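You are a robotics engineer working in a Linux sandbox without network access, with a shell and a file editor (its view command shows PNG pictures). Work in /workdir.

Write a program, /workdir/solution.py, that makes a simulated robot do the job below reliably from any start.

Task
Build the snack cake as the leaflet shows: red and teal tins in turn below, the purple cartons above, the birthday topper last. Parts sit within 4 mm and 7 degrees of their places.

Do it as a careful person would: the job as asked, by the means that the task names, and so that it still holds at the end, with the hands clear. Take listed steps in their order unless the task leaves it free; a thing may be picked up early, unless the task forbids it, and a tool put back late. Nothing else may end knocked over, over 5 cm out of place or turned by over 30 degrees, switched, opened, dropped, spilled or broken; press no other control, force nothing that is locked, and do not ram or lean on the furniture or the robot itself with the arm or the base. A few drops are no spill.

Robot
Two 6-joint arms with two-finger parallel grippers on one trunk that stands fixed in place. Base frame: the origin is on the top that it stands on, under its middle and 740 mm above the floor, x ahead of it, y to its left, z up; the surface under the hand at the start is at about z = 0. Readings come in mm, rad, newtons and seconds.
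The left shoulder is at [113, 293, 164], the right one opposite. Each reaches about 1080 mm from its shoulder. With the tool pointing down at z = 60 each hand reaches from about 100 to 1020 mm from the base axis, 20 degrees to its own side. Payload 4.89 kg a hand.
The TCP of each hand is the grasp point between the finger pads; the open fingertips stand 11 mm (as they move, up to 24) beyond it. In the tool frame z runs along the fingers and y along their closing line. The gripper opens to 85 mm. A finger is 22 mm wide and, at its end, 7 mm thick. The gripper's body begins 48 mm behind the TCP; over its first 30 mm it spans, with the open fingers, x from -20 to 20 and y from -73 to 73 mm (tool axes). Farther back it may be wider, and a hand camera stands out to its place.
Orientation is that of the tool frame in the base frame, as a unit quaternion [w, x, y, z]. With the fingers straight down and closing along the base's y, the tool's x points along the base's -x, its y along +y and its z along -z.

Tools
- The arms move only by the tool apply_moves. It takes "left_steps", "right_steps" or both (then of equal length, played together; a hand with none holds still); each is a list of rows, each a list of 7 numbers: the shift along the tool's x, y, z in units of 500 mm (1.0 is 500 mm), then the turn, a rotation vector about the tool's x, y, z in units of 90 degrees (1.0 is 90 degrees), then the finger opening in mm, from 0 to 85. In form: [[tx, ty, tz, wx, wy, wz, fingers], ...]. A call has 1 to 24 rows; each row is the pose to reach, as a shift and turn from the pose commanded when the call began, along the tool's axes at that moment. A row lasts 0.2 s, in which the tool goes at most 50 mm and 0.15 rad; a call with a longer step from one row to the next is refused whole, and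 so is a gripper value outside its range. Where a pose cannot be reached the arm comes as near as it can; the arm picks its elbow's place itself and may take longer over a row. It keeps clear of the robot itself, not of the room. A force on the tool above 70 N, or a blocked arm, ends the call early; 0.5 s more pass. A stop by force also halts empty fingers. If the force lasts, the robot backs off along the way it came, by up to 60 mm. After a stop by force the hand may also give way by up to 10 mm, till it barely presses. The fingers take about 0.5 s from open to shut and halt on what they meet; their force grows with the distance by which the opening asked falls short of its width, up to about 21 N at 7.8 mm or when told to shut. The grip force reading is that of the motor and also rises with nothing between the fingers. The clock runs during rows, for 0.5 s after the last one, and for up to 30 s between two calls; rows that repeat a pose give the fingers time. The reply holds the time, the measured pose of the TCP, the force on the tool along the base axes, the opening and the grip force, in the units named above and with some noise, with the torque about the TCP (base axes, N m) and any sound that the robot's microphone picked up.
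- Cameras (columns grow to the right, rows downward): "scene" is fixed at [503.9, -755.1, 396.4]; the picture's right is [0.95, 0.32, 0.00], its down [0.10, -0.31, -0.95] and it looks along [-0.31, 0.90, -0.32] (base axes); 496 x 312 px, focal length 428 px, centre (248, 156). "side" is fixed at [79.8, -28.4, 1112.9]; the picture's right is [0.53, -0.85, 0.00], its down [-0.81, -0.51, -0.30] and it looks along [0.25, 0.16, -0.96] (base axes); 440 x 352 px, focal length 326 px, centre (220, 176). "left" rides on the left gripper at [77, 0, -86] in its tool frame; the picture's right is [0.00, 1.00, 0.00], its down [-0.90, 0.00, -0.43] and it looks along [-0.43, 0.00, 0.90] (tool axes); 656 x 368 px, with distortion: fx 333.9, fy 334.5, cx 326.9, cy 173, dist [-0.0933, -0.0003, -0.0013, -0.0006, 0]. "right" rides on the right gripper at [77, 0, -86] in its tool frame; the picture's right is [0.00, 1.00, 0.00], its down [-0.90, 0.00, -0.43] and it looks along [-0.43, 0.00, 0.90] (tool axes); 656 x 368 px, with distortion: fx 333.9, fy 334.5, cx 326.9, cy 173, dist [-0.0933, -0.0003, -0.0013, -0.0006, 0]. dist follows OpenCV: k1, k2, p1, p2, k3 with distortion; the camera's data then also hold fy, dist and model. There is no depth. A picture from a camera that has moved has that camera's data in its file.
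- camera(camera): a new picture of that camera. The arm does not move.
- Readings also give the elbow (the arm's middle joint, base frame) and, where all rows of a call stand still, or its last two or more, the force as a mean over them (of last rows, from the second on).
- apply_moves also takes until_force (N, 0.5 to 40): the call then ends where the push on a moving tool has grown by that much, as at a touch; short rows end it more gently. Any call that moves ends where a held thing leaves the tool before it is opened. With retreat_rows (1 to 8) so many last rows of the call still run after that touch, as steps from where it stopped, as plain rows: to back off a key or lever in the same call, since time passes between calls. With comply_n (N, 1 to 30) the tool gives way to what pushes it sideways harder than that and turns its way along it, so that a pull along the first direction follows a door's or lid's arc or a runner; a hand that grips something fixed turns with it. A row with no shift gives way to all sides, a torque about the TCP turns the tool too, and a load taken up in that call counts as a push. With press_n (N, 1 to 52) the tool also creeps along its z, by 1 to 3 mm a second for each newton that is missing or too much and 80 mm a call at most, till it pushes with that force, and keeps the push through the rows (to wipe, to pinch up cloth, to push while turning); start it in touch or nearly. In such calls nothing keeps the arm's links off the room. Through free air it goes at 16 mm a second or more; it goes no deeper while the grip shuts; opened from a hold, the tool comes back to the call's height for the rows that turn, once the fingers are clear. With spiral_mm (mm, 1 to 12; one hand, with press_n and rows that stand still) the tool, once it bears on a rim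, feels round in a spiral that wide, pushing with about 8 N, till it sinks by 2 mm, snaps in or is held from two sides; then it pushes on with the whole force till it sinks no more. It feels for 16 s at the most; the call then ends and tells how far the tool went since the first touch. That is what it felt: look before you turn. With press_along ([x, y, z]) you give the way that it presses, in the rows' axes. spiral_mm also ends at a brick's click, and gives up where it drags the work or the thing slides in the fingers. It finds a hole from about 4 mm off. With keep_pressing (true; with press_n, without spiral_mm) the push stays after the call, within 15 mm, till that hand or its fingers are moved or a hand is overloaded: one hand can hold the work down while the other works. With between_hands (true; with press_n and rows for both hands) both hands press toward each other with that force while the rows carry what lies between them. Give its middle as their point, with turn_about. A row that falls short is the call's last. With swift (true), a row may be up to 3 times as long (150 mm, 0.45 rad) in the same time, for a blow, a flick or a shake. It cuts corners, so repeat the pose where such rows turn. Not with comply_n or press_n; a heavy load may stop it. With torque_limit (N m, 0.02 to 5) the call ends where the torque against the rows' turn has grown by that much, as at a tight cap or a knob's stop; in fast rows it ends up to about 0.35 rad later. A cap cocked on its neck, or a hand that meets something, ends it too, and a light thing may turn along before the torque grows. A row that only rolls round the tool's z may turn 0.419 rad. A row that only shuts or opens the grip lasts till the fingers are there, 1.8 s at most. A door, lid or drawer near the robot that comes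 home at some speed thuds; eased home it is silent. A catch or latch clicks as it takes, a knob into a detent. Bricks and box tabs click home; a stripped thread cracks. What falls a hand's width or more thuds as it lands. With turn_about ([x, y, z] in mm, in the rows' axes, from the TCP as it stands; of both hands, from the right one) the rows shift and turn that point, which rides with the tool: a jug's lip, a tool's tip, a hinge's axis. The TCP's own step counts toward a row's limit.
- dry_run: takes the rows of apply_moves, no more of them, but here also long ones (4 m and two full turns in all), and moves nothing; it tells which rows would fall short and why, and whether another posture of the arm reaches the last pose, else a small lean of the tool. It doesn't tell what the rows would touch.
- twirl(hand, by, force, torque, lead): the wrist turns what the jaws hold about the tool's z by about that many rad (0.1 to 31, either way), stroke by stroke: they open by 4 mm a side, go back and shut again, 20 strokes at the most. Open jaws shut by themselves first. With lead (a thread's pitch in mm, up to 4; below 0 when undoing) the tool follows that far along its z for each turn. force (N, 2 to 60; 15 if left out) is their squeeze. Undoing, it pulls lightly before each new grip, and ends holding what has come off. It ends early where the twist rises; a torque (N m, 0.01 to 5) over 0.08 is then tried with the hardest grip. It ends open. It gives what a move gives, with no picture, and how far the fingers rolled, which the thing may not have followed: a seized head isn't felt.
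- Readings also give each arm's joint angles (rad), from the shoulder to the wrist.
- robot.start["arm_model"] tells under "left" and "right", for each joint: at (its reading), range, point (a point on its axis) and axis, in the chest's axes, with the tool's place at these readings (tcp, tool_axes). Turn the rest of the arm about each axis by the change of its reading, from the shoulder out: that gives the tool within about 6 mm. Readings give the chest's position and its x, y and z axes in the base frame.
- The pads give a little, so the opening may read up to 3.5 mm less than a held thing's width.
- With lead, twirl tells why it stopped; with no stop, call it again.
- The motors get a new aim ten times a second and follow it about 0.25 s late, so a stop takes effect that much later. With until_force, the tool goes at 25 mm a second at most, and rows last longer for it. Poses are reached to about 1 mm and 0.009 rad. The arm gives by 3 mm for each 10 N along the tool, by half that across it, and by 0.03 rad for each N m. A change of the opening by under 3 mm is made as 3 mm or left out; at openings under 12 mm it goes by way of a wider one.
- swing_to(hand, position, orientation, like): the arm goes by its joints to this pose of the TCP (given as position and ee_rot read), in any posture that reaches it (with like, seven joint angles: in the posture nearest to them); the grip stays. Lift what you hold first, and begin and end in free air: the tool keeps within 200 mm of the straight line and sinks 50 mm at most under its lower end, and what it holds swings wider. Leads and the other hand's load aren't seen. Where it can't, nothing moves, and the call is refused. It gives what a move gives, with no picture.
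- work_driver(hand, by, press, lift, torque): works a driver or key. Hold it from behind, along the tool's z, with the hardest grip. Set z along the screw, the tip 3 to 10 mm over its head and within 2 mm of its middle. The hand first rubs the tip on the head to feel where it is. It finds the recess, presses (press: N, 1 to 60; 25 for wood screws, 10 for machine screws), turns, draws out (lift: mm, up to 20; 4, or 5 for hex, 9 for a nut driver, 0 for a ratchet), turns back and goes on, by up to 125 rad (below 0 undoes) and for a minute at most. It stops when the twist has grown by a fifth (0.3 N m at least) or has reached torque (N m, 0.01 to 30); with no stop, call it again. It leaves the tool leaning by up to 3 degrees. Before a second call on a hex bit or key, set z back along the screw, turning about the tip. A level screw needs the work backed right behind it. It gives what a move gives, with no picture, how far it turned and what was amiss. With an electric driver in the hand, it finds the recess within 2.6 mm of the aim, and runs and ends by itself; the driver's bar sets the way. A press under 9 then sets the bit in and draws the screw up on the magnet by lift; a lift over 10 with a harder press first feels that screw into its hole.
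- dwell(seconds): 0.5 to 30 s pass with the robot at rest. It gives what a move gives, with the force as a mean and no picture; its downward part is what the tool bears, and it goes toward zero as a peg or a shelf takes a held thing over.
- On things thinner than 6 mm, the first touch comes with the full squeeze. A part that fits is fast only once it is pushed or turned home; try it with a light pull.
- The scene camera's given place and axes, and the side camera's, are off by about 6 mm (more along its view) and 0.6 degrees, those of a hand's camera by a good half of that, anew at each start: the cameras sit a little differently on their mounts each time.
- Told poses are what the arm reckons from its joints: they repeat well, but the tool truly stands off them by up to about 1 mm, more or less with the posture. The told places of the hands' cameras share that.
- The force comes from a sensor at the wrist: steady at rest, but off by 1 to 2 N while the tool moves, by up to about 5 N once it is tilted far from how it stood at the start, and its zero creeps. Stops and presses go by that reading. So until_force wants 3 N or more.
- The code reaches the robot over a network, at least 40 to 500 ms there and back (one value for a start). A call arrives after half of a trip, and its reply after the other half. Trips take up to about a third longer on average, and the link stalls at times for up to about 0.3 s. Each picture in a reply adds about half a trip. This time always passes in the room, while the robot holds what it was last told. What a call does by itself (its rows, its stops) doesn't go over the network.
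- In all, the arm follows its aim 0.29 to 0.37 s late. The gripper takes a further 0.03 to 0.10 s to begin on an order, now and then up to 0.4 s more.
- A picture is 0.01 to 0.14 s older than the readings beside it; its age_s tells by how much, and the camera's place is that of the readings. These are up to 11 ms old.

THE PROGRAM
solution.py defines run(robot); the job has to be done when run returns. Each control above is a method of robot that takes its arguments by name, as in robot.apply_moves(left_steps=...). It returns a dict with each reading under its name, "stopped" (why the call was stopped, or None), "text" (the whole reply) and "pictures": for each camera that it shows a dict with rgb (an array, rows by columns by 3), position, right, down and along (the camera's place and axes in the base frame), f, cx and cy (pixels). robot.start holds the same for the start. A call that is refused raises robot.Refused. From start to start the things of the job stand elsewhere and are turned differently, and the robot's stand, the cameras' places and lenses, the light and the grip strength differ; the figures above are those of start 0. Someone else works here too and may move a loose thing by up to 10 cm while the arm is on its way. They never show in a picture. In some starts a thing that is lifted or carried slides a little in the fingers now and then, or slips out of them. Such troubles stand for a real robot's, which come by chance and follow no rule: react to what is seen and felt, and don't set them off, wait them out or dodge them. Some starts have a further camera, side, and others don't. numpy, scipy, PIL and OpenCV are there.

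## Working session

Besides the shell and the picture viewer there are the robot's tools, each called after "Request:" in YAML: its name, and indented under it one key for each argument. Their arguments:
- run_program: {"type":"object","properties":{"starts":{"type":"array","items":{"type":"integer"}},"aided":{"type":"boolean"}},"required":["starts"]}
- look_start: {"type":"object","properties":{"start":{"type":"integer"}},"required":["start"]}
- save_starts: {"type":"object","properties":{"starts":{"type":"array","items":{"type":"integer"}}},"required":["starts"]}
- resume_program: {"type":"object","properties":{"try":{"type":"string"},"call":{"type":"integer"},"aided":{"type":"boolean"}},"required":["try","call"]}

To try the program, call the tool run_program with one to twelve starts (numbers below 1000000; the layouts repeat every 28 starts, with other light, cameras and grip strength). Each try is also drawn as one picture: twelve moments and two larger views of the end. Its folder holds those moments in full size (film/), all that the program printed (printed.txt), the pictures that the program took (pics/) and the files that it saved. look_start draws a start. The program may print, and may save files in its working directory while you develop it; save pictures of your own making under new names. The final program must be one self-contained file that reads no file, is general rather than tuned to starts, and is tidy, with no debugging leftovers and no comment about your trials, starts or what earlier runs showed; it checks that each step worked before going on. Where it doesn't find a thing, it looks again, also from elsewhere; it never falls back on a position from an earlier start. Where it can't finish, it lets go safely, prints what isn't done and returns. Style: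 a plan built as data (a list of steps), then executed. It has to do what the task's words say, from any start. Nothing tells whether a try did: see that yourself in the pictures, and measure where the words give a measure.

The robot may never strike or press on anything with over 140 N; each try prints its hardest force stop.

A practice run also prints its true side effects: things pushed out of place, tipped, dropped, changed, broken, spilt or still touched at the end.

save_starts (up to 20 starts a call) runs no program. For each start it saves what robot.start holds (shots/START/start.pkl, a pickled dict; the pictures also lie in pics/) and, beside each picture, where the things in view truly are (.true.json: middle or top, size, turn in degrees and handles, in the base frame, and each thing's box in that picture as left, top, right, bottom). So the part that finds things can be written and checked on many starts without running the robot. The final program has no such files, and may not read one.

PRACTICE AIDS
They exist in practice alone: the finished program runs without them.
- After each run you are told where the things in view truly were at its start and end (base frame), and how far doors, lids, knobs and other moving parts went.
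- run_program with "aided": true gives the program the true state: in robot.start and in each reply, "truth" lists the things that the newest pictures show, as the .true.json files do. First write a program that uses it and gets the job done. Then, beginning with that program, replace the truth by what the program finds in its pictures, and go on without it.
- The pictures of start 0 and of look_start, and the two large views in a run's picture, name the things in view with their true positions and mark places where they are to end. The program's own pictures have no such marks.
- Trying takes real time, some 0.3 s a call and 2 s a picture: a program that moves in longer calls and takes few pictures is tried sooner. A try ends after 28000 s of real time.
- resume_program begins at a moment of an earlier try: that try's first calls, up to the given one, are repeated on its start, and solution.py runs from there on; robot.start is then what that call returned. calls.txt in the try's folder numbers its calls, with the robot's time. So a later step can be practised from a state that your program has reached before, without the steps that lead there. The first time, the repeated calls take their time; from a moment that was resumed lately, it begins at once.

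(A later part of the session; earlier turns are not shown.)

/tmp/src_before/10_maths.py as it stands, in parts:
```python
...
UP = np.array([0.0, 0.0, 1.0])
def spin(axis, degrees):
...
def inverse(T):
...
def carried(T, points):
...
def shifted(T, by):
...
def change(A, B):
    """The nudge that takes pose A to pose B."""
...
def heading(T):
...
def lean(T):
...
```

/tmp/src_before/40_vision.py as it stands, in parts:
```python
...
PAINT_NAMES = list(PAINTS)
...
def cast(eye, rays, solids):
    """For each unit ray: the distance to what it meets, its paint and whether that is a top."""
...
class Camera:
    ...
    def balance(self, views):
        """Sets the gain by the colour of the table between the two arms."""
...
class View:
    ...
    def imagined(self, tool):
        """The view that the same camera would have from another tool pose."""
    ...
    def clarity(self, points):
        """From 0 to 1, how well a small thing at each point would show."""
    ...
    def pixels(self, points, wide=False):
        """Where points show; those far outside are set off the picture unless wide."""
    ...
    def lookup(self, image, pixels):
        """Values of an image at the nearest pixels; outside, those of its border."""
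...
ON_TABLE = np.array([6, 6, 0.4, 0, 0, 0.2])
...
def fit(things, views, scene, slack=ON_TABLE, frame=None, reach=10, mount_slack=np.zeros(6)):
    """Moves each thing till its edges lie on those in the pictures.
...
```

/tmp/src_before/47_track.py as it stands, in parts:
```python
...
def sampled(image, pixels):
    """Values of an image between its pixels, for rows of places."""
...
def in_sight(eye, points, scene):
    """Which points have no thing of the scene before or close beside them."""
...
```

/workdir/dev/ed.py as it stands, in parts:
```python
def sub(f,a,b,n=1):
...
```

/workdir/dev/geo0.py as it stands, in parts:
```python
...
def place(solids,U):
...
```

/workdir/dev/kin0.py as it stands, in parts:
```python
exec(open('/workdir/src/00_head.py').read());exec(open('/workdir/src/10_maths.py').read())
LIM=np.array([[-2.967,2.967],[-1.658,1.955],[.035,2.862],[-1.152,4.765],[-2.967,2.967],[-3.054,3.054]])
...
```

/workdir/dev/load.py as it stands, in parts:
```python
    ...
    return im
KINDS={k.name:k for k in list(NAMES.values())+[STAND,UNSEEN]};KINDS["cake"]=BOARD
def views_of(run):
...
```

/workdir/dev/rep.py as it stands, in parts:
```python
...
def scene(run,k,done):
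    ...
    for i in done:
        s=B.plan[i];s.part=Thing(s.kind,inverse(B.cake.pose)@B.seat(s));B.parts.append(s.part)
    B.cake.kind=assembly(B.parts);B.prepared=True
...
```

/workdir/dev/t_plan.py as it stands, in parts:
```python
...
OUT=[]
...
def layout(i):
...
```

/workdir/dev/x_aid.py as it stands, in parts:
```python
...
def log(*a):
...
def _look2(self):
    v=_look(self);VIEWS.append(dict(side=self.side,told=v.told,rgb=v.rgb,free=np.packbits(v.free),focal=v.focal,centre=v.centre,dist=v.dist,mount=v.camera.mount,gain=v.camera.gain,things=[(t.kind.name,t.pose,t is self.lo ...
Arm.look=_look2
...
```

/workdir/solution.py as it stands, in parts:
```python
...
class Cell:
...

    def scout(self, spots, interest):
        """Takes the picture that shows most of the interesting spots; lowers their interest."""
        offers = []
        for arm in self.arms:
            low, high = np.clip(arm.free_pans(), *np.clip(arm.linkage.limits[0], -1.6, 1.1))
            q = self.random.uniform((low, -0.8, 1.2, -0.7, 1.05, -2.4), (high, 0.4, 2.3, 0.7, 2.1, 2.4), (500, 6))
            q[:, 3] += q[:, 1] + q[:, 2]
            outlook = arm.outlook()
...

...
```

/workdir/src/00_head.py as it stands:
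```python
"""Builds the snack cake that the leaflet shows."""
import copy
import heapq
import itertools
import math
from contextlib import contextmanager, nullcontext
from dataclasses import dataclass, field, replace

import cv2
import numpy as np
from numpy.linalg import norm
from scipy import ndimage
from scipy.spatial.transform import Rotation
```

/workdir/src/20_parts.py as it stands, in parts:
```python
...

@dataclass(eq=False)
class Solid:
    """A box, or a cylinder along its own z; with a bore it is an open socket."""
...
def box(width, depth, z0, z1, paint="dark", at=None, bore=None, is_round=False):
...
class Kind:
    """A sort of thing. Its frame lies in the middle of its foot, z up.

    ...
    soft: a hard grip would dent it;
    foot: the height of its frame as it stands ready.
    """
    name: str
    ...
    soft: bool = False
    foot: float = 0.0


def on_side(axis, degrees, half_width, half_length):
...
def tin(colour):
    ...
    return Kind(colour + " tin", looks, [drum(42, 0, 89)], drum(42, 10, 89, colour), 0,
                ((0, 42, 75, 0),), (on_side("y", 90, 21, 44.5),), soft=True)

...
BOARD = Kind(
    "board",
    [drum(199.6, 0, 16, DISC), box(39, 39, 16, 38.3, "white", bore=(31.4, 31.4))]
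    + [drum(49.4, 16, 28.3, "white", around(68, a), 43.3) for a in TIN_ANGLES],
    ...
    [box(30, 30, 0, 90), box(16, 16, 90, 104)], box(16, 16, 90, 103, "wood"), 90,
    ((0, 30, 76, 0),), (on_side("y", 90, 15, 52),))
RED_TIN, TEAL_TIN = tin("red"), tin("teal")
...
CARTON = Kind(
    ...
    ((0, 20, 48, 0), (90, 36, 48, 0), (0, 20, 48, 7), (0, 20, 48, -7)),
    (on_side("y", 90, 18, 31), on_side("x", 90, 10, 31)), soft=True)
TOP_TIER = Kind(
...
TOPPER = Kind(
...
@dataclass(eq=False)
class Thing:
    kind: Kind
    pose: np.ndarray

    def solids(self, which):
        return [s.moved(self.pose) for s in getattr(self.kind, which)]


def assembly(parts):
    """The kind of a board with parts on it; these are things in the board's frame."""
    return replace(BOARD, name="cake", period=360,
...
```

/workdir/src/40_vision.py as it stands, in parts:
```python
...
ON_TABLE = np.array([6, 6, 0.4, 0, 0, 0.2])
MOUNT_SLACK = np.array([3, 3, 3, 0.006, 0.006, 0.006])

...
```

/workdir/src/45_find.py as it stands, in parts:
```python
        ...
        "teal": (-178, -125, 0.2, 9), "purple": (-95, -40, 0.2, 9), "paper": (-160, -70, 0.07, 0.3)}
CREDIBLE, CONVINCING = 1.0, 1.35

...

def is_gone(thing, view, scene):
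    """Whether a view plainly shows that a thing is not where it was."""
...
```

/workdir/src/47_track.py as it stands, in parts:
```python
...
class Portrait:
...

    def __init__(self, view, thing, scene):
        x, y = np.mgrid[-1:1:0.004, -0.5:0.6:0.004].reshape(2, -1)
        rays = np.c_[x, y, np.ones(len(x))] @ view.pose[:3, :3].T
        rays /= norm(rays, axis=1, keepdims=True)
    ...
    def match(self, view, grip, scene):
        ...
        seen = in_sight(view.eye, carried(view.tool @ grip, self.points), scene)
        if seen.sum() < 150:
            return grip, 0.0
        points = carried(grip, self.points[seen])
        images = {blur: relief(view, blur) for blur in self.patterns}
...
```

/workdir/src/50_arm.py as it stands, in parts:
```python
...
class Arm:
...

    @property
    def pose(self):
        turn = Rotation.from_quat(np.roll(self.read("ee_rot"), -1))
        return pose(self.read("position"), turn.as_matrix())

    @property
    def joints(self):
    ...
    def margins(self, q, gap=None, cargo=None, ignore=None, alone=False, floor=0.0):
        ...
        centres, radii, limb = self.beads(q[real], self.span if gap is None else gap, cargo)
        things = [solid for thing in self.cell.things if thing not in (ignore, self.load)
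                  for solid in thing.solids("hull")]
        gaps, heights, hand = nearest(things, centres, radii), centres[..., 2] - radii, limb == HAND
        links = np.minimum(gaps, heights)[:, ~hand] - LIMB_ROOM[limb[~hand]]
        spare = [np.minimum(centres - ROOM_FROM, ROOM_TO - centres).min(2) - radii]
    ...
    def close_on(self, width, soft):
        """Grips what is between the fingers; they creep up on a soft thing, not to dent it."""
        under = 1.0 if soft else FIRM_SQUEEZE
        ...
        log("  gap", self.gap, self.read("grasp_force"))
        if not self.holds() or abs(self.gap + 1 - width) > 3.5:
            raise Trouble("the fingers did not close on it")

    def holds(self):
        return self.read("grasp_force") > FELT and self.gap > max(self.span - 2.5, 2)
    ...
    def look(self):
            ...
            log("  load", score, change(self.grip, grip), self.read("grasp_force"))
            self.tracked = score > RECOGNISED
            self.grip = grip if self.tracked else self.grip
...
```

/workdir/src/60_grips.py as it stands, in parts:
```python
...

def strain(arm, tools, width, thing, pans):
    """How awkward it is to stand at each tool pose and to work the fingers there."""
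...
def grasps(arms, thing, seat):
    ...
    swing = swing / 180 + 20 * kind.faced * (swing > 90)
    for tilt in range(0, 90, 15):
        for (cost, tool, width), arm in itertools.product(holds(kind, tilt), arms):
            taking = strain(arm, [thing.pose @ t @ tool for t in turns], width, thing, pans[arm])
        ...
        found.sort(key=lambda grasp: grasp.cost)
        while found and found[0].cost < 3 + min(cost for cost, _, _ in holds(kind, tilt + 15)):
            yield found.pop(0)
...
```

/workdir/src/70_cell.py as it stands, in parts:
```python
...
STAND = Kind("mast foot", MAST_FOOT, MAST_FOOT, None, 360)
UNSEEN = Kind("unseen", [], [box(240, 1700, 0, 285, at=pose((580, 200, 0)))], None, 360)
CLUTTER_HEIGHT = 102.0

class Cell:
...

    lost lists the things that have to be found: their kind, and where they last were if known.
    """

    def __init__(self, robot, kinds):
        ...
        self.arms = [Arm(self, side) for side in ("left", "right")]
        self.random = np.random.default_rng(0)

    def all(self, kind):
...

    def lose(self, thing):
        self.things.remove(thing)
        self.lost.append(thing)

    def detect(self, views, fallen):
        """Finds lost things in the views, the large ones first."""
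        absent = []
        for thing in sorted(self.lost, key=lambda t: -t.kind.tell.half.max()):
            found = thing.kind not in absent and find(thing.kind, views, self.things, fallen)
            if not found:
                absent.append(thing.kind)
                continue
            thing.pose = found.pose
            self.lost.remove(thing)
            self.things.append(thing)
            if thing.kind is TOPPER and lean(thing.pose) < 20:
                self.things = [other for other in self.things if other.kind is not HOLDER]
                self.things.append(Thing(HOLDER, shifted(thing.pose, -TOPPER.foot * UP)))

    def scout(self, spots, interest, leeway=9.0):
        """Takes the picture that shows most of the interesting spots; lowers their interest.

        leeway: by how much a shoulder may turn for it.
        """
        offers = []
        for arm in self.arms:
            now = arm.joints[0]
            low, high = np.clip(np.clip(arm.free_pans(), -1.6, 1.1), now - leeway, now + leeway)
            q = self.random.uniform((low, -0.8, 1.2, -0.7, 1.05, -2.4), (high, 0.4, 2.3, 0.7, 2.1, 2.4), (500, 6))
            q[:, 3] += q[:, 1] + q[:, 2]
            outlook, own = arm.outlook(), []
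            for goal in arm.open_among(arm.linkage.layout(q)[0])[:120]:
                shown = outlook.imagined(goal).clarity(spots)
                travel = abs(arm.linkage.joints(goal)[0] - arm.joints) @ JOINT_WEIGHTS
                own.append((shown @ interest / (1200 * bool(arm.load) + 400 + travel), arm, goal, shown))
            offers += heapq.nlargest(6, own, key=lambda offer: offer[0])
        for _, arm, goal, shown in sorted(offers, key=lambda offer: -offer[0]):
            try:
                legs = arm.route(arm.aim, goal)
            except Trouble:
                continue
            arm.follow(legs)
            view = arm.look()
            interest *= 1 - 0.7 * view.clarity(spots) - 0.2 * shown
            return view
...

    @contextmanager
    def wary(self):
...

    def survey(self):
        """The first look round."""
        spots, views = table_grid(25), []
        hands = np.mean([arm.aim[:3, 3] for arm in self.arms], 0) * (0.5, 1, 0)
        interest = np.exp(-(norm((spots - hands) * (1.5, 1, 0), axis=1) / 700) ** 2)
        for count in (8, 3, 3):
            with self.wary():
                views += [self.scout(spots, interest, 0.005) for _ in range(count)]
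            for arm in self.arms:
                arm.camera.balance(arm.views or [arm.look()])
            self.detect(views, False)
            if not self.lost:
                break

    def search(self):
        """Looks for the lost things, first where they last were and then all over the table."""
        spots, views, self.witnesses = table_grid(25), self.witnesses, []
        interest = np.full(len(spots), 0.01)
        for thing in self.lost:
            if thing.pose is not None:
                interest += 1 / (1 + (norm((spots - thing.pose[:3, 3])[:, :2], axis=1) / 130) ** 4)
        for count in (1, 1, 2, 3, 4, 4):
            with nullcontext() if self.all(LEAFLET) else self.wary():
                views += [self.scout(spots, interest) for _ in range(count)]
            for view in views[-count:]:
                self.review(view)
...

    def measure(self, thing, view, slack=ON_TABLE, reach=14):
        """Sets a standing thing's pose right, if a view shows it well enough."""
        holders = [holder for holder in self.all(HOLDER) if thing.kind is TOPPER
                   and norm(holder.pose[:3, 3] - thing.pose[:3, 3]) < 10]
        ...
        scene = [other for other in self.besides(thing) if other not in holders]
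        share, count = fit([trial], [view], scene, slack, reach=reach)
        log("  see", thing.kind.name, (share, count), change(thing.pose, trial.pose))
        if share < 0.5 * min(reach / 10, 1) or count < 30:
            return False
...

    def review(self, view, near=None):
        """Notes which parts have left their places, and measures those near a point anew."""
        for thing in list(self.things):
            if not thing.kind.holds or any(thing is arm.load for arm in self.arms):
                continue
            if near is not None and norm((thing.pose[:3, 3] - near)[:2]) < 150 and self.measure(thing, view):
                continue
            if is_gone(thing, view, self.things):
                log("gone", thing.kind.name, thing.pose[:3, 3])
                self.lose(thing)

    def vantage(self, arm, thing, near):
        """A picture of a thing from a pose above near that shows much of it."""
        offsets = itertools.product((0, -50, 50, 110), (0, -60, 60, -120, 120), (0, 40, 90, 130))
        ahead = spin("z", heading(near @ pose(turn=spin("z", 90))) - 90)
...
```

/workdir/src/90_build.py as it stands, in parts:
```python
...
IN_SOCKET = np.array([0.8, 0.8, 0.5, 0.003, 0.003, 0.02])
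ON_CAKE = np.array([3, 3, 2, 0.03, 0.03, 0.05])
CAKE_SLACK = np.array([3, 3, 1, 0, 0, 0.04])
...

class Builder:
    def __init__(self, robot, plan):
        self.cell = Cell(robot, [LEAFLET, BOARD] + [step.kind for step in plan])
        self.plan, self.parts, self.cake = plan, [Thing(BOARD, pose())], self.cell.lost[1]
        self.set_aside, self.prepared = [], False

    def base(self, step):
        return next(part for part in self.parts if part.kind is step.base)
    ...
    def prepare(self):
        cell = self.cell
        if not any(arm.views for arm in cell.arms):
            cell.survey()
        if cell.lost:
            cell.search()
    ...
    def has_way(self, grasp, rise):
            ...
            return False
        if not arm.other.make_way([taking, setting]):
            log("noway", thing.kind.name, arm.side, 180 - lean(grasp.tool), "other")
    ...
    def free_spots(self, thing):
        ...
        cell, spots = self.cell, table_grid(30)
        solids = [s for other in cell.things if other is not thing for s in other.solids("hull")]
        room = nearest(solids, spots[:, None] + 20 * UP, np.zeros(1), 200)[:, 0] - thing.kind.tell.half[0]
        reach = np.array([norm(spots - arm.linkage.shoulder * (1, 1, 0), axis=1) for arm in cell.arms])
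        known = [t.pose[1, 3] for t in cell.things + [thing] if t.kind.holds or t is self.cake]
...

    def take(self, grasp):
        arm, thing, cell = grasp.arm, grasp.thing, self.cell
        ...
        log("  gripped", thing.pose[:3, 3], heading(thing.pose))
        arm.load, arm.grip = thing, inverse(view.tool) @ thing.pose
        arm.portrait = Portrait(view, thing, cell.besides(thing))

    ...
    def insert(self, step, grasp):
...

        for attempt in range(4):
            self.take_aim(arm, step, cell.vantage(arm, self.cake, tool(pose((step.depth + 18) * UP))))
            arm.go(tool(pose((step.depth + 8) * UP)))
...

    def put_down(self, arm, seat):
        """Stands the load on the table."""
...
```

```bash
cd /workdir/dev; cat > r.py <<'EOF'
from ed import sub
f='/workdir/src/70_cell.py';s=open(f).read()
a=s.index('    @contextmanager');b=s.index('    def search(')
s=s[:a]+'''    def survey(self):
        """The first look round. The shoulders stay put, as a thing may stand in their way."""
        spots, views = table_grid(25), []
        hands = np.mean([arm.aim[:3, 3] for arm in self.arms], 0) * (0.5, 1, 0)
        interest = np.exp(-(norm((spots - hands) * (1.5, 1, 0), axis=1) / 700) ** 2)
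        limits = [arm.linkage.limits.copy() for arm in self.arms]
        try:
            for arm in self.arms:
                arm.linkage.limits[0] = arm.joints[0] + (-PAN_DRIFT - 0.02, PAN_DRIFT + 0.02)
            for count in (8, 3, 3):
                views += [self.scout(spots, interest) for _ in range(count)]
                for arm in self.arms:
                    arm.camera.balance(arm.views or [arm.look()])
                self.detect(views, False)
                if not self.lost:
                    break
        finally:
            for arm, saved in zip(self.arms, limits):
                arm.linkage.limits = saved

'''+s[b:]
open(f,'w').write(s)
sub('00_head.py','from contextlib import contextmanager, nullcontext\n','')
sub('70_cell.py','''            with nullcontext() if self.all(LEAFLET) else self.wary():
                views += [self.scout(spots, interest) for _ in range(count)]
''','''            views += [self.scout(spots, interest) for _ in range(count)]
''')
sub('70_cell.py','''    def scout(self, spots, interest, leeway=9.0):
        """Takes the picture that shows most of the interesting spots; lowers their interest.

        leeway: by how much a shoulder may turn for it.
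        """
        offers = []
        for arm in self.arms:
            now = arm.joints[0]
            low, high = np.clip(np.clip(arm.free_pans(), -1.6, 1.1), now - leeway, now + leeway)
''','''    def scout(self, spots, interest):
        """Takes the picture that shows most of the interesting spots; lowers their interest."""
        offers = []
        for arm in self.arms:
            low, high = np.clip(np.clip(arm.free_pans(), -1.6, 1.1),
                                *arm.linkage.limits[0] + (PAN_DRIFT, -PAN_DRIFT))
''')
sub('70_cell.py','''UNSEEN = Kind("unseen", [], [box(240, 1700, 0, 285, at=pose((580, 200, 0)))], None, 360)
CLUTTER_HEIGHT = 102.0''','''FAR_SIDE = box(240, 1700, 0, 285, at=pose((580, 200, 0)))
CLUTTER_HEIGHT, PAN_DRIFT = 102.0, 0.08''')
sub('70_cell.py','''    lost lists the things that have to be found: their kind, and where they last were if known.
''','''    lost lists the things that have to be found: their kind, and where they last were if known.
    witnesses are the views in which they were missed.
''')
sub('70_cell.py','''        self.random = np.random.default_rng(0)
''','''        self.random, self.witnesses = np.random.default_rng(0), []
''')
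sub('70_cell.py','''    def lose(self, thing):
        self.things.remove(thing)
        self.lost.append(thing)
''','''    def obstacles(self, *ignored):
        """The solids to keep clear of; till the leaflet is found, all room that it might take up."""
        solids = [s for thing in self.things if thing not in ignored for s in thing.solids("hull")]
        return solids if self.all(LEAFLET) else solids + [FAR_SIDE]

    def lose(self, thing, view=None):
        self.things.remove(thing)
        self.lost.append(thing)
        self.witnesses = [view] if view else []
''')
sub('70_cell.py','''                self.lose(thing)

    def vantage''','''                self.lose(thing, view)

    def vantage''')
sub('50_arm.py','''        things = [solid for thing in self.cell.things if thing not in (ignore, self.load)
                  for solid in thing.solids("hull")]
        gaps, heights, hand = nearest(things, centres, radii), centres[..., 2] - radii, limb == HAND
''','''        gaps = nearest(self.cell.obstacles(ignore, self.load), centres, radii)
        heights, hand = centres[..., 2] - radii, limb == HAND
''')
sub('90_build.py','''        solids = [s for other in cell.things if other is not thing for s in other.solids("hull")]
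        room = nearest(solids, spots[:, None] + 20 * UP, np.zeros(1), 200)[:, 0] - thing.kind.tell.half[0]
''','''        room = nearest(cell.obstacles(thing), spots[:, None] + 20 * UP, np.zeros(1), 200)[:, 0]
        room -= thing.kind.tell.half[0]
''')
sub('90_build.py','''        if not any(arm.views for arm in cell.arms):
            cell.survey()
''','''        cell.survey()
''')
sub('90_build.py','''        if not arm.other.make_way([taking, setting]):''','''        if not arm.other.make_way([taking, shifted(taking, 110 * UP), shifted(setting, 110 * UP), setting]):''')
sub('/workdir/dev/load.py','[STAND,UNSEEN]}','[STAND]};KINDS["unseen"]=STAND')
sub('/workdir/dev/x_aid.py','side=self.side,','side=self.side,tools=[a.pose for a in self.cell.arms],')
EOF
python r.py; cat > r.py <<'EOF'
from rep import *
B,V=scene('044_start18',113,range(13));c=B.cell
st=B.open_steps()[0];t=c.all(TOPPER)[0];seat=B.seat(st);print(t.pose[:3,3],heading(t.pose),seat[:3,3],heading(seat),B.cake.pose[:3,3])
for g in itertools.islice(grasps(c.arms,t,seat),16):
    setting=g.seat@g.tool;upper=carried(g.seat,(t.kind.holds[0][2]-8)*UP[None])
    print(g.arm.side,round(g.cost,1),round(180-lean(g.tool)),carried(g.tool,CAMERA[:3,3]).round(),in_sight((setting@CAMERA)[:3,3],upper,[B.cake]),B.has_way(g,32),OUT);OUT.clear()
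EOF
OMP_NUM_THREADS=1 python r.py; tail -22 ../runs/044_start18/log.txt | cut -c1-120
```

```text
[450.8  595.3    4.78] 72.52161995349756 [278.15 287.9  194.66] -84.13923019231761 [278.15 287.9   -0.64]
left 10.2 45 [-120.    0.   95.] [ True] True []
left 22.4 45 [-11.   0. 204.] [ True] True []
== top tier True left 6.02 0.00 588.70 #107
  see top tier 0.97/207 [0.5 1.1 -0.2 0.0 0.0 0.2] #108
  see top tier 0.88/335 [0.1 0.4 0.0 0.0 0.0 0.1]
  gap 26.10 24.6 #109
  see top tier 0.86/239 [-0.0 -0.1 -0.0 0.0 0.0 -0.0]
  gripped [465.51 -67.98  -0.27] 17.62
  load 0.76 [0.0 0.0 0.0 0.0 0.0 0.0] 25.0 #110
  cake 0.84/608 [-0.3 -0.4 -0.3 0.0 0.0 -0.0]
  base 0.87/190 [-0.1 0.1 0.3 -0.0 0.0 -0.1]
  load 0.74 [0.0 0.0 0.0 0.0 0.0 0.0] 24.6 #111
  cake 0.82/631 [0.2 0.1 -0.2 0.0 0.0 0.0]
  base 0.83/198 [-0.0 0.0 0.1 -0.0 0.0 -0.0]
  load 0.78 [0.0 0.0 0.0 0.0 0.0 0.0] 24.3 #112
  in [0.3 1.4 -1.1 -0.4 -0.0 0.1] [-0.5 -1.5  3.1] #113
  placed 0.94/239 [0.4 0.2 -0.3 -0.0 0.4 0.0]
TROUBLE no arm can bring the topper to its place
TROUBLE no arm can bring the topper to its place
TROUBLE no arm can bring the topper to its place
TROUBLE no arm can bring the topper to its place
TROUBLE no arm can bring the topper to its place
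TROUBLE no arm can bring the topper to its place
END ['topper'] 626.10
```

```bash
cd /workdir/dev; cat > r.py <<'EOF'
from rep import *
B,V=scene('044_start18',113,range(13));c=B.cell
st=B.open_steps()[0];t=c.all(TOPPER)[0];seat=B.seat(st);a=c.arms[0];print(a.free_pans(),a.joints,a.linkage.facing(t.pose[:3,3]))
storey = assembly([Thing(step.kind, step.seat) for step in B.plan if step.base is BOARD]);print(a.shut_pans([Thing(storey,B.cake.pose)]))
for tilt in range(0,90,15):
  for cost,tool,w in holds(TOPPER,tilt):
    if abs(cost*15-round(cost*15))>1e-6 or tool[2,3]<0: continue
    print(tilt,round(cost,1),[(a.linkage.joints(t.pose@x@tool)[0][0].round(2),why(a,t.pose@x@tool,w+14)) for x in alike(TOPPER)],[why(a,seat@x@tool,w+14) for x in alike(TOPPER)])
EOF
OMP_NUM_THREADS=1 python r.py | sed 's/np.float64//g' | awk 'NR<3 || (NR-3)%3==0'; cat ../runs/044_start18/printed.txt | head -5
```

```text
((-0.565734285714286), 9) [-0.03 -0.71  2.22  1.51  1.56  0.08] -0.7400232952822743
[-1.4  -1.35 -1.3  -1.25 -1.21 -1.16 -1.11 -1.06 -1.01 -0.96 -0.91 -0.86 -0.81 -0.76 -0.71 -0.66 -0.61 -0.57]
0 6.0 [((-0.74), 'cake-0:-21'), ((-0.74), 'cake-0:-21')] ['mast-1:28', 'other-4:11']
15 4.0 [((-0.65), 'cake-0:-14'), ((-0.81), 'cake-0:-25')] ['cake-0:21', 'other-4:-9']
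15 10.0 [((-0.81), 'cake-0:-25'), ((-0.65), 'cake-0:-14')] ['other-4:23', 'cake-0:21']
30 2.0 [((-0.54), 'cake-0:-3'), ((-0.86), 'cake-0:-27')] ['cake-0:-15', 'other-3:-20']
30 14.0 [((-0.86), 'cake-0:-27'), ((-0.54), 'cake-0:-3')] ['other-3:-20', 'cake-0:-15']
45 6.0 [((-0.43), 'cake-3:0'), ((-0.9), 'cake-0:-28')] ['cake-0:-28', 'other-3:-71']
45 18.0 [((-0.9), 'cake-0:-28'), ((-0.43), 'cake-3:0')] ['other-3:-71', 'cake-0:-28']
60 10.0 [((-0.33), 'cake-3:-30'), ((-0.92), 'cake-0:-28')] ['cake-0:-28', 'other-3:-101']
60 22.0 [((-0.92), 'cake-0:-28'), ((-0.33), 'cake-3:-30')] ['other-3:-101', 'cake-0:-28']
75 26.0 [((-0.94), 'cake-0:-27'), ((-0.26), 'cake-3:-51')] ['other-3:-106', 'cake-0:-24']
75 14.0 [((-0.26), 'cake-3:-51'), ((nan), 'noIK')] ['cake-0:-24', 'other-3:-106']
Setback: no arm can bring the topper to its place.
Setback: no arm can bring the topper to its place.
Setback: no arm can bring the topper to its place.
Setback: no arm can bring the topper to its place.
Setback: no arm can bring the topper to its place.
```

```bash
cd /workdir/dev; cat > r.py <<'EOF'
from load import *
import re
def unwrap(v,t,face):
    hw,hd,h=17.85,9.8,62
    a,z=np.meshgrid(np.linspace(-1,1,72 if face<2 else 40),np.linspace(h,0,124))
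    P={0:(a*hw,0*a-hd),1:(-a*hw,0*a+hd),2:(0*a+hw,a*hd),3:(0*a-hw,-a*hd)}[face];n=[(0,-1,0),(0,1,0),(1,0,0),(-1,0,0)][face]
    pts=carried(t.pose,np.dstack([*P,z]));ray=v.eye-pts[62,20];c=(t.pose[:3,:3]@n)@ray/norm(ray)
    px=v.pixels(pts)
    if c<.45 or not v.lookup(v.free,px).all(): return 0,None
    return c/norm(ray),cv2.remap(v.rgb,px.astype(np.float32),None,cv2.INTER_CUBIC)
rows=[]
for run in ('044_start6','044_start7','044_start14','044_start19'):
    V=views_of('/workdir/runs/'+run);row=[]
    for face in range(4):
        L=[]
        for v in V[12:]:
            for t in v.things:
                if t.kind is CARTON and t is not v.load and t.pose[2,3]<5:
                    s,im=unwrap(v,t,face)
                    if s: L.append((s,im))
        L.sort(key=lambda x:-x[0]);W=72 if face<2 else 40
        row+=[np.pad(x[1],((0,4),(0,4),(0,0))) for x in L[:3]]+[np.zeros((128,W+4,3),np.uint8)]*max(0,3-len(L))
    rows.append(np.hstack(row))
cv2.imwrite('/tmp/a.png',cv2.resize(np.vstack(rows),None,fx=1.5,fy=1.5)[...,::-1])
for name in ('tin','carton','pillar','tier','topper'):
    A=[]
    for d in glob.glob('/workdir/runs/044_*'):
        for blk in open(d+'/log.txt').read().split('\n== ')[1:]:
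            m=re.findall(r'  in \[(.*?)\]',blk)
            if m and name in blk[:14] and 'TROUBLE' not in blk: A.append([float(x) for x in m[-1].split()])
    A=np.array(A);print(name,len(A),'xy',np.percentile(norm(A[:,:2],axis=1),[50,90,100]),'z',np.percentile(A[:,2],[0,50,90,100]),'lean',np.percentile(norm(A[:,3:5],axis=1),[50,90,100]))
EOF
python r.py
```

```text
tin 63 xy [0.86 1.38 1.97] z [-1.2 -0.1  0.3  1.1] lean [0.32 1.16 1.57]
carton 32 xy [0.69 1.19 1.57] z [-1.6 -1.1 -0.4 -0.1] lean [0.17 0.28 1.4 ]
pillar 11 xy [0.61 1.08 1.1 ] z [-1.2 -0.1  0.1  0.4] lean [0.1  0.22 0.51]
tier 15 xy [0.58 0.87 1.03] z [-1.2  -0.2   0.22  0.5 ] lean [0.2  0.3  0.36]
topper 6 xy [1.44 1.89 1.91] z [-1.   -0.65 -0.3  -0.1 ] lean [0.21 0.27 0.32]
```

View /tmp/a.png

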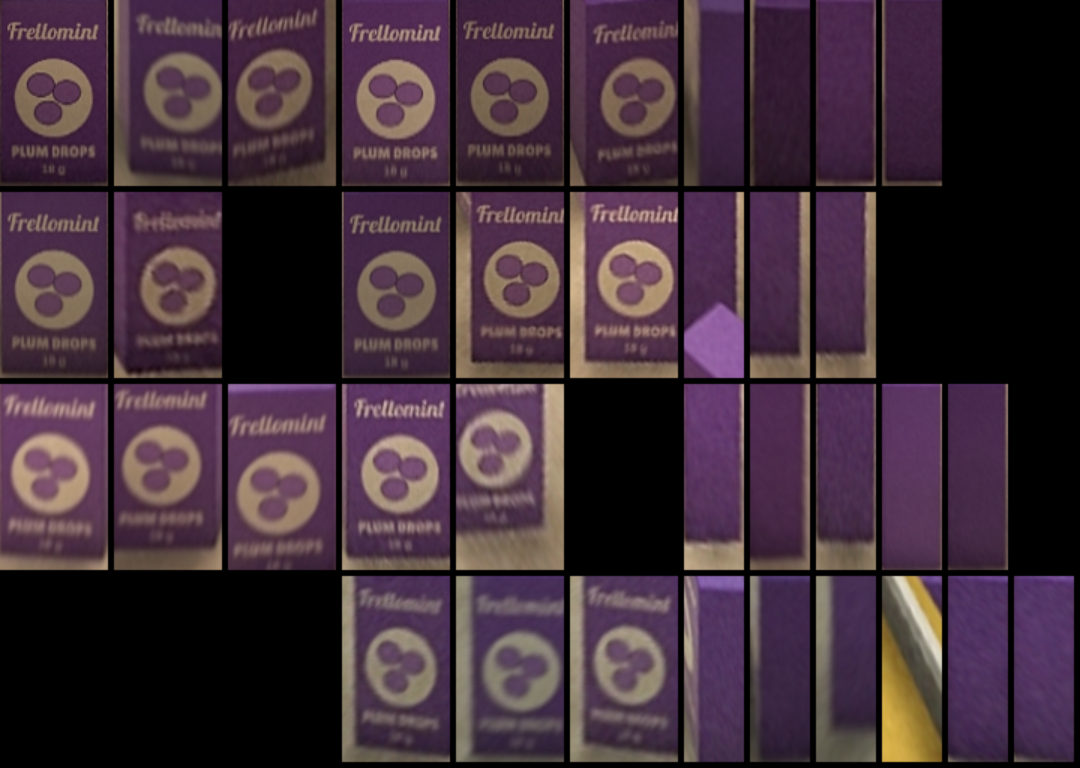

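```bash
cd /workdir/dev; cat > r.py <<'EOF'
from ed import sub
def cut(f,a,b,new):
    f='/workdir/src/'+f;s=open(f).read();i=s.index(a);j=s.index(b,i) if b else len(s);open(f,'w').write(s[:i]+new+s[j:])
# ---- parts
sub('20_parts.py','''class Thing:
    kind: Kind
    pose: np.ndarray
''','''class Thing:
    """A thing and its pose; astray, it leans or lies on other things."""
    kind: Kind
    pose: np.ndarray
    astray: bool = False

    @property
    def fallen(self):
        return lean(self.pose) > 20
''')
sub('20_parts.py','''    foot: the height of its frame as it stands ready.
    """''','''    foot: the height of its frame as it stands ready;
    middle: the height at which it is taken when it has fallen over.
    """''')
sub('20_parts.py','''    foot: float = 0.0
''','''    foot: float = 0.0
    middle: float = 0.0
''')
sub('20_parts.py','(on_side("y", 90, 21, 44.5),), soft=True)','(on_side("y", 90, 21, 44.5),), soft=True, middle=50)')
sub('20_parts.py','(on_side("y", 90, 15, 52),))','(on_side("y", 90, 15, 52),), middle=60)')
sub('20_parts.py','on_side("x", 90, 10, 31)), soft=True)','on_side("x", 90, 10, 31)), soft=True, middle=36)')
# ---- grips
cut('60_grips.py','def holds(','def strain(','''def is_blind(kind, tool):
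    """Whether the hand's camera, at this tool pose in a slender thing's frame, sees it end on."""
    return max(norm(carried(tool, CAMERA[:3, 3])[:2]), kind.tell.half[0]) < 42


def holds(thing, tilt):
    """(cost, tool pose in the thing's frame, width) of the holds with this tilt, either way."""
    kind = thing.kind
    backs = (0, 5, 10, 15, 20)[:5 if thing.fallen and not kind.tell.round else 3]
    for (turn, width, height, aside), lean_by, back in itertools.product(kind.holds, {tilt, -tilt}, backs):
        if thing.fallen and aside:
            continue
        height = thing.fallen and kind.middle or height
        tool = pose((aside, 0, height), spin("z", turn) @ TOOL_DOWN @ spin("y", lean_by))
        tool = tool @ pose((0, 0, PAD_LENGTH / 2 - fingertip(width) - back))
        cost = (tilt + 3 * abs(lean_by - kind.tilt)) / 15 + back / 5 + abs(aside) / 2
        yield cost + 12 * is_blind(kind, tool), tool, width


''')
sub('60_grips.py','''    for tilt in range(0, 90, 15):
        for (cost, tool, width), arm in itertools.product(holds(kind, tilt), arms):''','''    for tilt, later in zip(TILTS, TILTS[1:] + (180,)):
        for (cost, tool, width), arm in itertools.product(holds(thing, tilt), arms):''')
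sub('60_grips.py','''        while found and found[0].cost < 3 + min(cost for cost, _, _ in holds(kind, tilt + 15)):''','''        while found and found[0].cost < 3 + min(cost for cost, _, _ in holds(thing, later)):''')
sub('60_grips.py','''@dataclass
class Grasp''','''TILTS = (0, 15, 23, 30, 38, 45, 53, 60, 75, 90)


@dataclass
class Grasp''')
# ---- tracking
sub('47_track.py','''    def __init__(self, view, thing, scene):
''','''    def __init__(self, view, thing, scene):
        self.blind = is_blind(thing.kind, inverse(thing.pose) @ view.tool)
''')
sub('47_track.py','''        if seen.sum() < 150:
            return grip, 0.0
''','''        if self.blind or seen.sum() < 150:
            return grip, float(self.blind)
''')
sub('50_arm.py','self.tracked = score > RECOGNISED','self.tracked = score > RECOGNISED and self.holds()')
# ---- finding
sub('45_find.py','''def is_gone(''','''def unexplained(view, kind, scene):
    """What painted gives, without what the things of the scene may have that colour."""
    x, y = np.mgrid[-1.3:1.3:0.008, -0.7:0.7:0.008].reshape(2, -1)
    rays = np.c_[x, y, np.ones(len(x))] @ view.pose[:3, :3].T
    rays /= norm(rays, axis=1, keepdims=True)
    paint = cast(view.eye, rays, [solid for thing in scene for solid in thing.solids("looks")])[1]
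    colour = kind.tell.paint[0]
    same = np.isin(paint, [PAINT_NAMES.index(name) for name in (colour, SIMILAR.get(colour, colour))])
    column, row = np.clip(view.pixels(view.eye + 100 * rays[same]), 0, np.array(view.free.shape[::-1]) - 1).T
    mask, clue = np.zeros_like(view.free), painted(view, kind)
    mask[row.astype(int), column.astype(int)] = 1
    clue[(clue > 0) & (cv2.dilate(mask, np.ones((9, 9), np.uint8)) > 0)] = np.nan
    return clue


def cores(near, clues):
    """The points about near that show the colour in most views."""
    spots = np.mgrid[-200:201:7, -200:201:7, 8:270:7].reshape(3, -1).T + near * (1, 1, 0)
    votes = sum(view.lookup(cv2.GaussianBlur(np.nan_to_num(clue - 0.4), (0, 0), 4), view.pixels(spots))
                for view, clue in clues.items())
    for _ in range(3):
        if votes.max() > 0.6:
            yield spots[votes.argmax()]
        votes[norm(spots - spots[votes.argmax()], axis=1) < 45] = 0


def find_astray(kind, views, scene, near):
    """A thing of this kind in any pose about near, as when it leans on others; or None."""
    clues = {view: unexplained(view, kind, scene) for view in views}
    rng, middle, best, merit = np.random.default_rng(0), pose(kind.tell.frame[:3, 3]), None, CREDIBLE
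    for core in cores(near, clues):
        poses = np.tile(pose(core), (1500, 1, 1))
        for spread in (8, 1.5, 1, 0.6, 0.4, 0.25):
            poses[:, :3, 3] += rng.normal(size=(1500, 3)) * min(spread, 3) * kind.tell.half.max() / 9
            turns = Rotation.from_rotvec(rng.normal(size=(1500, 3)) * spread / 4)
            poses[:, :3, :3] = turns.as_matrix() @ poses[:, :3, :3]
            order = np.argsort(-likeness(kind, poses @ inverse(middle), clues)[0])
            poses = poses[np.repeat(order[:30], 50)]
        turns = range(0, kind.period or 1, 15) if kind.tell.round else (0, 90)
        for flip, turn in itertools.product((0, 180), turns):
            thing = Thing(kind, poses[0] @ pose(turn=spin("y", flip) @ spin("z", turn)) @ inverse(middle), True)
            for reach in (10, 6):
                centre = pose((thing.pose @ middle)[:3, 3])
                share, count = fit([thing], views, scene, 0.2 * reach * ASTRAY, centre, reach)
            score = share * count / (count + 30) + likeness(kind, thing.pose[None], clues)[0][0]
            log("   astray?", core, flip, turn, share, count, score, lean(thing.pose))
            if share > 0.35 and score - lean(thing.pose) / 3000 > merit:
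                best, merit = thing, score - lean(thing.pose) / 3000
    log("find astray", kind.name, merit, best and best.pose[:3, 3], best and lean(best.pose))
    return best


def carton_face(view, carton):
    """A carton's broad face that is turned to a view: its pixels, and the area they take up."""
    side = np.sign(carried(inverse(carton.pose), view.eye)[1])
    x, z = np.meshgrid(np.arange(-16, 16.1, 0.5), np.arange(60, 1.9, -0.5))
    pixels = view.pixels(carried(carton.pose, np.dstack([-side * x, side * 9.8 + 0 * x, z])))
    corners = pixels[[0, 0, -1, -1], [0, -1, -1, 0]].astype(np.float32)
    return pixels, cv2.contourArea(corners) * view.lookup(view.free, pixels).all()


def right_way_up(view, carton):
    """By how much better a carton's print fits a view as it is than upside down."""
    pixels, area = carton_face(view, carton)
    if area < 300:
        return 0.0
    x, z = np.meshgrid(np.arange(-14, 14.1, 0.5), np.arange(57, 4.9, -0.5))
    ink = 0.4 * (abs(z - 51.3) < 2.6) + 0.5 * (abs(z - 11.2) < 1.5) + (np.hypot(x, z - 29.3) < 13)
    for across, height in ((-4.6, 34), (4.3, 31.3), (-1.6, 24.3)):
        ink[np.hypot(x - across, z - height) < 4.3] = 0.1
    ink = cv2.GaussianBlur(ink.astype(np.float32), (0, 0), 1.5)
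    face = sampled(view.rgb[..., 1].astype(np.float32), pixels)
    up, down = (cv2.matchTemplate(face, ink[::k, ::k], cv2.TM_CCOEFF_NORMED).max() for k in (1, -1))
    return float(up - down) * (max(up, down) > 0.5)


def is_gone(''')
sub('45_find.py','CREDIBLE, CONVINCING','SIMILAR = {"red": "pink", "gold": "yellow"}\nCREDIBLE, CONVINCING')
sub('40_vision.py','MOUNT_SLACK =','ASTRAY = np.array([3, 3, 2, 0.05, 0.05, 0.07])\nMOUNT_SLACK =')
# ---- cell
cut('70_cell.py','    def detect(','    def survey(','''    def detect(self, views, fallen):
        """Finds lost things in the views, the large ones first."""
        absent = []
        for thing in sorted(self.lost, key=lambda t: -t.kind.tell.half.max()):
            if thing.kind in absent:
                continue
            found = find(thing.kind, views, self.things, fallen)
            if not found and len(views) > 3 and thing.kind.holds and thing.pose is not None:
                found = find_astray(thing.kind, views[-5:], self.things, thing.pose[:3, 3])
            if not found:
                absent.append(thing.kind)
                continue
            thing.pose, thing.astray = found.pose, found.astray
            self.lost.remove(thing)
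            self.things.append(thing)
            if thing.kind is TOPPER and not (thing.fallen or thing.astray):
                self.things = [other for other in self.things if other.kind is not HOLDER]
                self.things.append(Thing(HOLDER, shifted(thing.pose, -TOPPER.foot * UP)))

    def scout(self, merit):
        """Takes a picture from a posture near at hand; merit rates the views that they would give."""
        offers = []
        for arm in self.arms:
            low, high = np.clip(np.clip(arm.free_pans(), -1.6, 1.1),
                                *arm.linkage.limits[0] + (PAN_DRIFT, -PAN_DRIFT))
            q = self.random.uniform((low, -0.8, 1.2, -0.7, 1.05, -2.4), (high, 0.4, 2.3, 0.7, 2.1, 2.4), (500, 6))
            q[:, 3] += q[:, 1] + q[:, 2]
            outlook, own = arm.outlook(), []
            for goal in arm.open_among(arm.linkage.layout(q)[0])[:120]:
                travel = abs(arm.linkage.joints(goal)[0] - arm.joints) @ JOINT_WEIGHTS
                own.append((merit(outlook.imagined(goal)) / (1200 * bool(arm.load) + 400 + travel), arm, goal))
            offers += heapq.nlargest(6, own, key=lambda offer: offer[0])
        for _, arm, goal in sorted(offers, key=lambda offer: -offer[0]):
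            try:
                legs = arm.route(arm.aim, goal)
            except Trouble:
                continue
            arm.follow(legs)
            return arm, arm.look()
        raise Trouble("there is no place to look from")

    def scan(self, spots, interest):
        """Takes the picture that shows most of the interesting spots; lowers their interest."""
        arm, view = self.scout(lambda view: view.clarity(spots) @ interest)
        interest *= 1 - 0.7 * view.clarity(spots) - 0.2 * arm.outlook().imagined(view.tool).clarity(spots)
        return view

''')
sub('70_cell.py','self.scout(spots, interest)','self.scan(spots, interest)',2)
sub('70_cell.py','''        interest = np.full(len(spots), 0.01)
''','''        interest, sought = np.full(len(spots), 0.01), list(self.lost)
''')
sub('70_cell.py','''            if not self.lost:
                return
        raise Trouble("can't find the " + " or the ".join(thing.kind.name for thing in self.lost))
''','''            if not self.lost:
                break
        for thing in self.all(CARTON):
            if thing in sought and thing.fallen:
                self.orient(thing)
        if self.lost:
            raise Trouble("can't find the " + " or the ".join(thing.kind.name for thing in self.lost))

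    def orient(self, carton):
        """Tells a fallen carton's top from its foot."""
        evidence = 0.0
        for _ in range(5):
            view = self.scout(lambda view: carton_face(view, carton)[1])[1]
            self.measure(carton, view)
            evidence += right_way_up(view, carton)
            log("  print", evidence, carton_face(view, carton)[1])
            if abs(evidence) > 0.12:
                break
        if evidence < 0:
            carton.pose = carton.pose @ pose(62 * UP, spin("y", 180))
''')
sub('70_cell.py','''    def measure(self, thing, view, slack=ON_TABLE, reach=14):
        """Sets a standing thing's pose right, if a view shows it well enough."""
''','''    def measure(self, thing, view, slack=ON_TABLE, reach=14):
        """Sets a thing's pose right, if a view shows it well enough."""
''')
sub('70_cell.py','''        share, count = fit([trial], [view], scene, slack, reach=reach)
''','''        share, count = fit([trial], [view], scene, ASTRAY if thing.astray else slack, reach=reach)
''')
sub('70_cell.py','if share < 0.5 * min(reach / 10, 1) or count < 30:','if share < 0.45 * min(reach / 10, 1) or count < 30:')
cut('70_cell.py','    def review(','    def vantage(','''    def review(self, view, near=None):
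        """Notes which parts have left their places; returns those near a point, measured anew."""
        measured = []
        for thing in list(self.things):
            if not thing.kind.holds or any(thing is arm.load for arm in self.arms):
                continue
            if near is not None and norm((thing.pose[:3, 3] - near)[:2]) < 150 and self.measure(thing, view):
                measured.append(thing)
            elif is_gone(thing, view, self.things):
                log("gone", thing.kind.name, thing.pose[:3, 3])
                self.lose(thing, view)
        return measured

''')
# ---- building
cut('90_build.py','    def take(self','        view = arm.look()\n        across','''    def reach_for(self, grasp):
        """Looks at a part from close by, and brings the open fingers round it."""
        arm, thing, cell = grasp.arm, grasp.thing, self.cell
        arm.withdraw()
        arm.fingers(grasp.width + SPARE_OPENING)
        view = cell.vantage(arm, thing, thing.pose @ grasp.tool @ pose(-70 * UP))
        if thing not in cell.review(view, thing.pose[:3, 3]) + cell.lost + self.doubted:
            self.doubted.append(thing)
            cell.lose(thing, view)
        if cell.lost:
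            raise Trouble("a part is not where it was")
        legs = arm.route(arm.aim, thing.pose @ grasp.tool)
        arm.follow(legs[:-1])
        if not arm.follow(legs[-1:], 12, until_force=6):
            self.back_off(grasp, "the hand met something on its way down")
        cell.review(arm.look(), thing.pose[:3, 3])
        if thing in cell.lost or norm(change(arm.aim, thing.pose @ grasp.tool)[:3]) > 4:
            raise Trouble("the part is not between the fingers")

    def back_off(self, grasp, reason):
        """Gives up a grasp that failed; the part has to be found anew."""
        arm = grasp.arm
        arm.misses.append(grasp.thing.pose @ grasp.tool)
        arm.fingers(grasp.width + SPARE_OPENING)
        arm.withdraw()
        self.cell.lose(grasp.thing)
        raise Trouble(reason)

    def take(self, grasp):
        arm, thing, cell = grasp.arm, grasp.thing, self.cell
        self.reach_for(grasp)
        if not arm.close_on(grasp.width, thing.kind.soft):
            self.back_off(grasp, f"the fingers did not close on the {thing.kind.name}")
''')
sub('90_build.py','''        arm.load, arm.grip = thing, inverse(view.tool) @ thing.pose
''','''        arm.load, arm.grip, thing.astray = thing, inverse(view.tool) @ thing.pose, False
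''')
sub('50_arm.py','''        if not self.holds() or abs(self.gap + 1 - width) > 3.5:
            raise Trouble("the fingers did not close on it")
''','''        return self.holds() and abs(self.gap + 1 - width) < 3.5
''')
sub('50_arm.py','''"""Grips what is between the fingers; they creep up on a soft thing, not to dent it."""''','''"""Grips, and tells whether it holds a thing that wide. A soft one is crept up on."""''')
sub('90_build.py','self.set_aside, self.prepared = [], False','self.set_aside, self.doubted, self.prepared = [], [], False')
cut('90_build.py','        for attempt in range(4):\n            self.take_aim','    def put_down(','''        def is_home():
            arm.look()
            log("  in", change(self.seat(step) @ turn, thing.pose), arm.read("force"))
            return arm.tracked and is_seated(self.seat(step), thing.pose, step)

        for attempt in range(4):
            self.take_aim(arm, step, cell.vantage(arm, self.cake, tool(pose((step.depth + 18) * UP))))
            arm.go(tool(pose((step.depth + 8) * UP)))
            self.take_aim(arm, step, arm.look())
            self.lower(arm, step, self.seat(step) @ turn, attempt)
            if is_home():
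                break
            foot = carried(inverse(self.seat(step)), thing.pose[:3, 3])
            if arm.tracked and foot[2] < step.depth - 3 and norm(foot[:2]) < 4:
                arm.glide([tool(pose(foot[2] * UP)), tool(pose(-1.5 * UP))], 3, until_force=TOUCH)
                if is_home():
                    break
            arm.glide([shifted(arm.aim, (step.depth + 12) * UP)], 8)
        else:
            raise Trouble(f"the {step.kind.name} does not go into its place")
        arm.let_go()
        cell.things.remove(thing)
        self.enter(step, self.seat(step))
        self.inspect(arm, step)

    def enter(self, step, at):
        """Notes that a step's part sits at this pose, or with None that it does not."""
        step.part = None if at is None else Thing(step.kind, inverse(self.cake.pose) @ at)
        self.cake.kind = assembly(self.parts)

    def sits(self, step, view):
        """Whether a view leaves no doubt that a step's part is in its place."""
        rest = Thing(assembly([part for part in self.parts if part is not step.part]), self.cake.pose)
        trial = Thing(step.kind, self.cake.pose @ step.part.pose)
        share, count = fit([trial], [view], [rest, *self.cell.besides(self.cake)], IN_PLACE, reach=5)
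        log("  placed", step.kind.name, (share, count), change(self.seat(step), trial.pose))
        return count < 30 or share > 0.35 and is_seated(self.seat(step), trial.pose, step)

    def inspect(self, arm, step):
        """Checks a part that was just let go, and the others of its stage."""
        doubtful = [other for other in self.plan if other.part and other.stage == step.stage]
        placed = Thing(step.kind, self.seat(step))
        self.cake.kind = assembly([part for part in self.parts if part is not step.part])
        self.cell.things.append(placed)
        try:
            view = self.cell.vantage(arm, placed, arm.aim @ pose(-60 * UP))
        finally:
            self.cell.things.remove(placed)
            self.cake.kind = assembly(self.parts)
        for suspect in [other for other in doubtful if not self.sits(other, view)]:
            middle = self.seat(suspect) @ suspect.kind.tell.frame
            if not any(self.sits(suspect, self.cell.close_up(middle[:3, 3])) for _ in range(2)):
                self.cell.lost.append(Thing(suspect.kind, self.seat(suspect)))
                self.enter(suspect, None)
                raise Trouble(f"the {suspect.kind.name} did not stay in its place")

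''')
sub('90_build.py','''        self.plan, self.parts, self.cake = plan, [Thing(BOARD, pose())], self.cell.lost[1]
''','''        self.plan, self.board, self.cake = plan, Thing(BOARD, pose()), self.cell.lost[1]
''')
sub('90_build.py','''    def base(self, step):''','''    @property
    def parts(self):
        """What the cake is made of so far, in the board's frame."""
        return [self.board] + [step.part for step in self.plan if step.part]

    def base(self, step):''')
sub('90_build.py','''class Builder:''','''def is_seated(seat, at, step):
    """Whether a part at this pose sits in its socket."""
    mouth = pose(step.depth * UP)
    x, y, z = change(seat @ mouth, at @ mouth)[:3]
    return math.hypot(x, y) < 4.5 and abs(z) < SEATED and lean(at) < 5.5


class Builder:''')
sub('90_build.py','ON_CAKE = np.array([3, 3, 2, 0.03, 0.03, 0.05])','IN_PLACE = np.array([0.7, 0.7, 0.5, 0.015, 0.015, 0.05])')
sub('/workdir/dev/rep.py',"s.part=Thing(s.kind,inverse(B.cake.pose)@B.seat(s));B.parts.append(s.part)","B.enter(s,B.seat(s))")
EOF
python r.py; cat >> ed.py <<'EOF'
def cut(f,a,b,new):
    f='/workdir/src/'+f;s=open(f).read();i=s.index(a);j=s.index(b,i) if b else len(s);open(f,'w').write(s[:i]+new+s[j:])
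EOF
cat > r.py <<'EOF'
from load import *
import collections
R=[]
for d in sorted(glob.glob('/workdir/runs/044_*'))[:8]:
    V=views_of(d)
    for v in V[12:]:
        for t in v.things:
            if t.kind is CARTON and t is not v.load and t.pose[2,3]<5:
                px,a=carton_face(v,t)
                if a>300:
                    u=Thing(CARTON,t.pose);sh,n=fit([u],[v],[x for x in v.things if x is not t],reach=8)
                    if sh>.5: R.append((a,right_way_up(v,u),right_way_up(v,Thing(CARTON,u.pose@pose(62*UP,spin('y',180))))))
R=np.array(R)
for lo,hi in((300,500),(500,800),(800,1300),(1300,2500),(2500,1e5)):
    r=R[(R[:,0]>lo)&(R[:,0]<hi)];print(lo,len(r),np.percentile(r[:,1],[0,5,25,50,100]),(r[:,1]<0).mean(),np.abs(r[:,1]+r[:,2]).max())
EOF
python r.py
```

```text
300 22 [0.   0.   0.15 0.22 0.29] 0.0 0.0
500 21 [0.   0.   0.17 0.24 0.34] 0.0 0.0
800 66 [0.   0.23 0.3  0.31 0.37] 0.0 0.0
1300 45 [0.   0.18 0.33 0.35 0.39] 0.0 0.0
2500 51 [0.   0.35 0.37 0.37 0.4 ] 0.0 0.0
```

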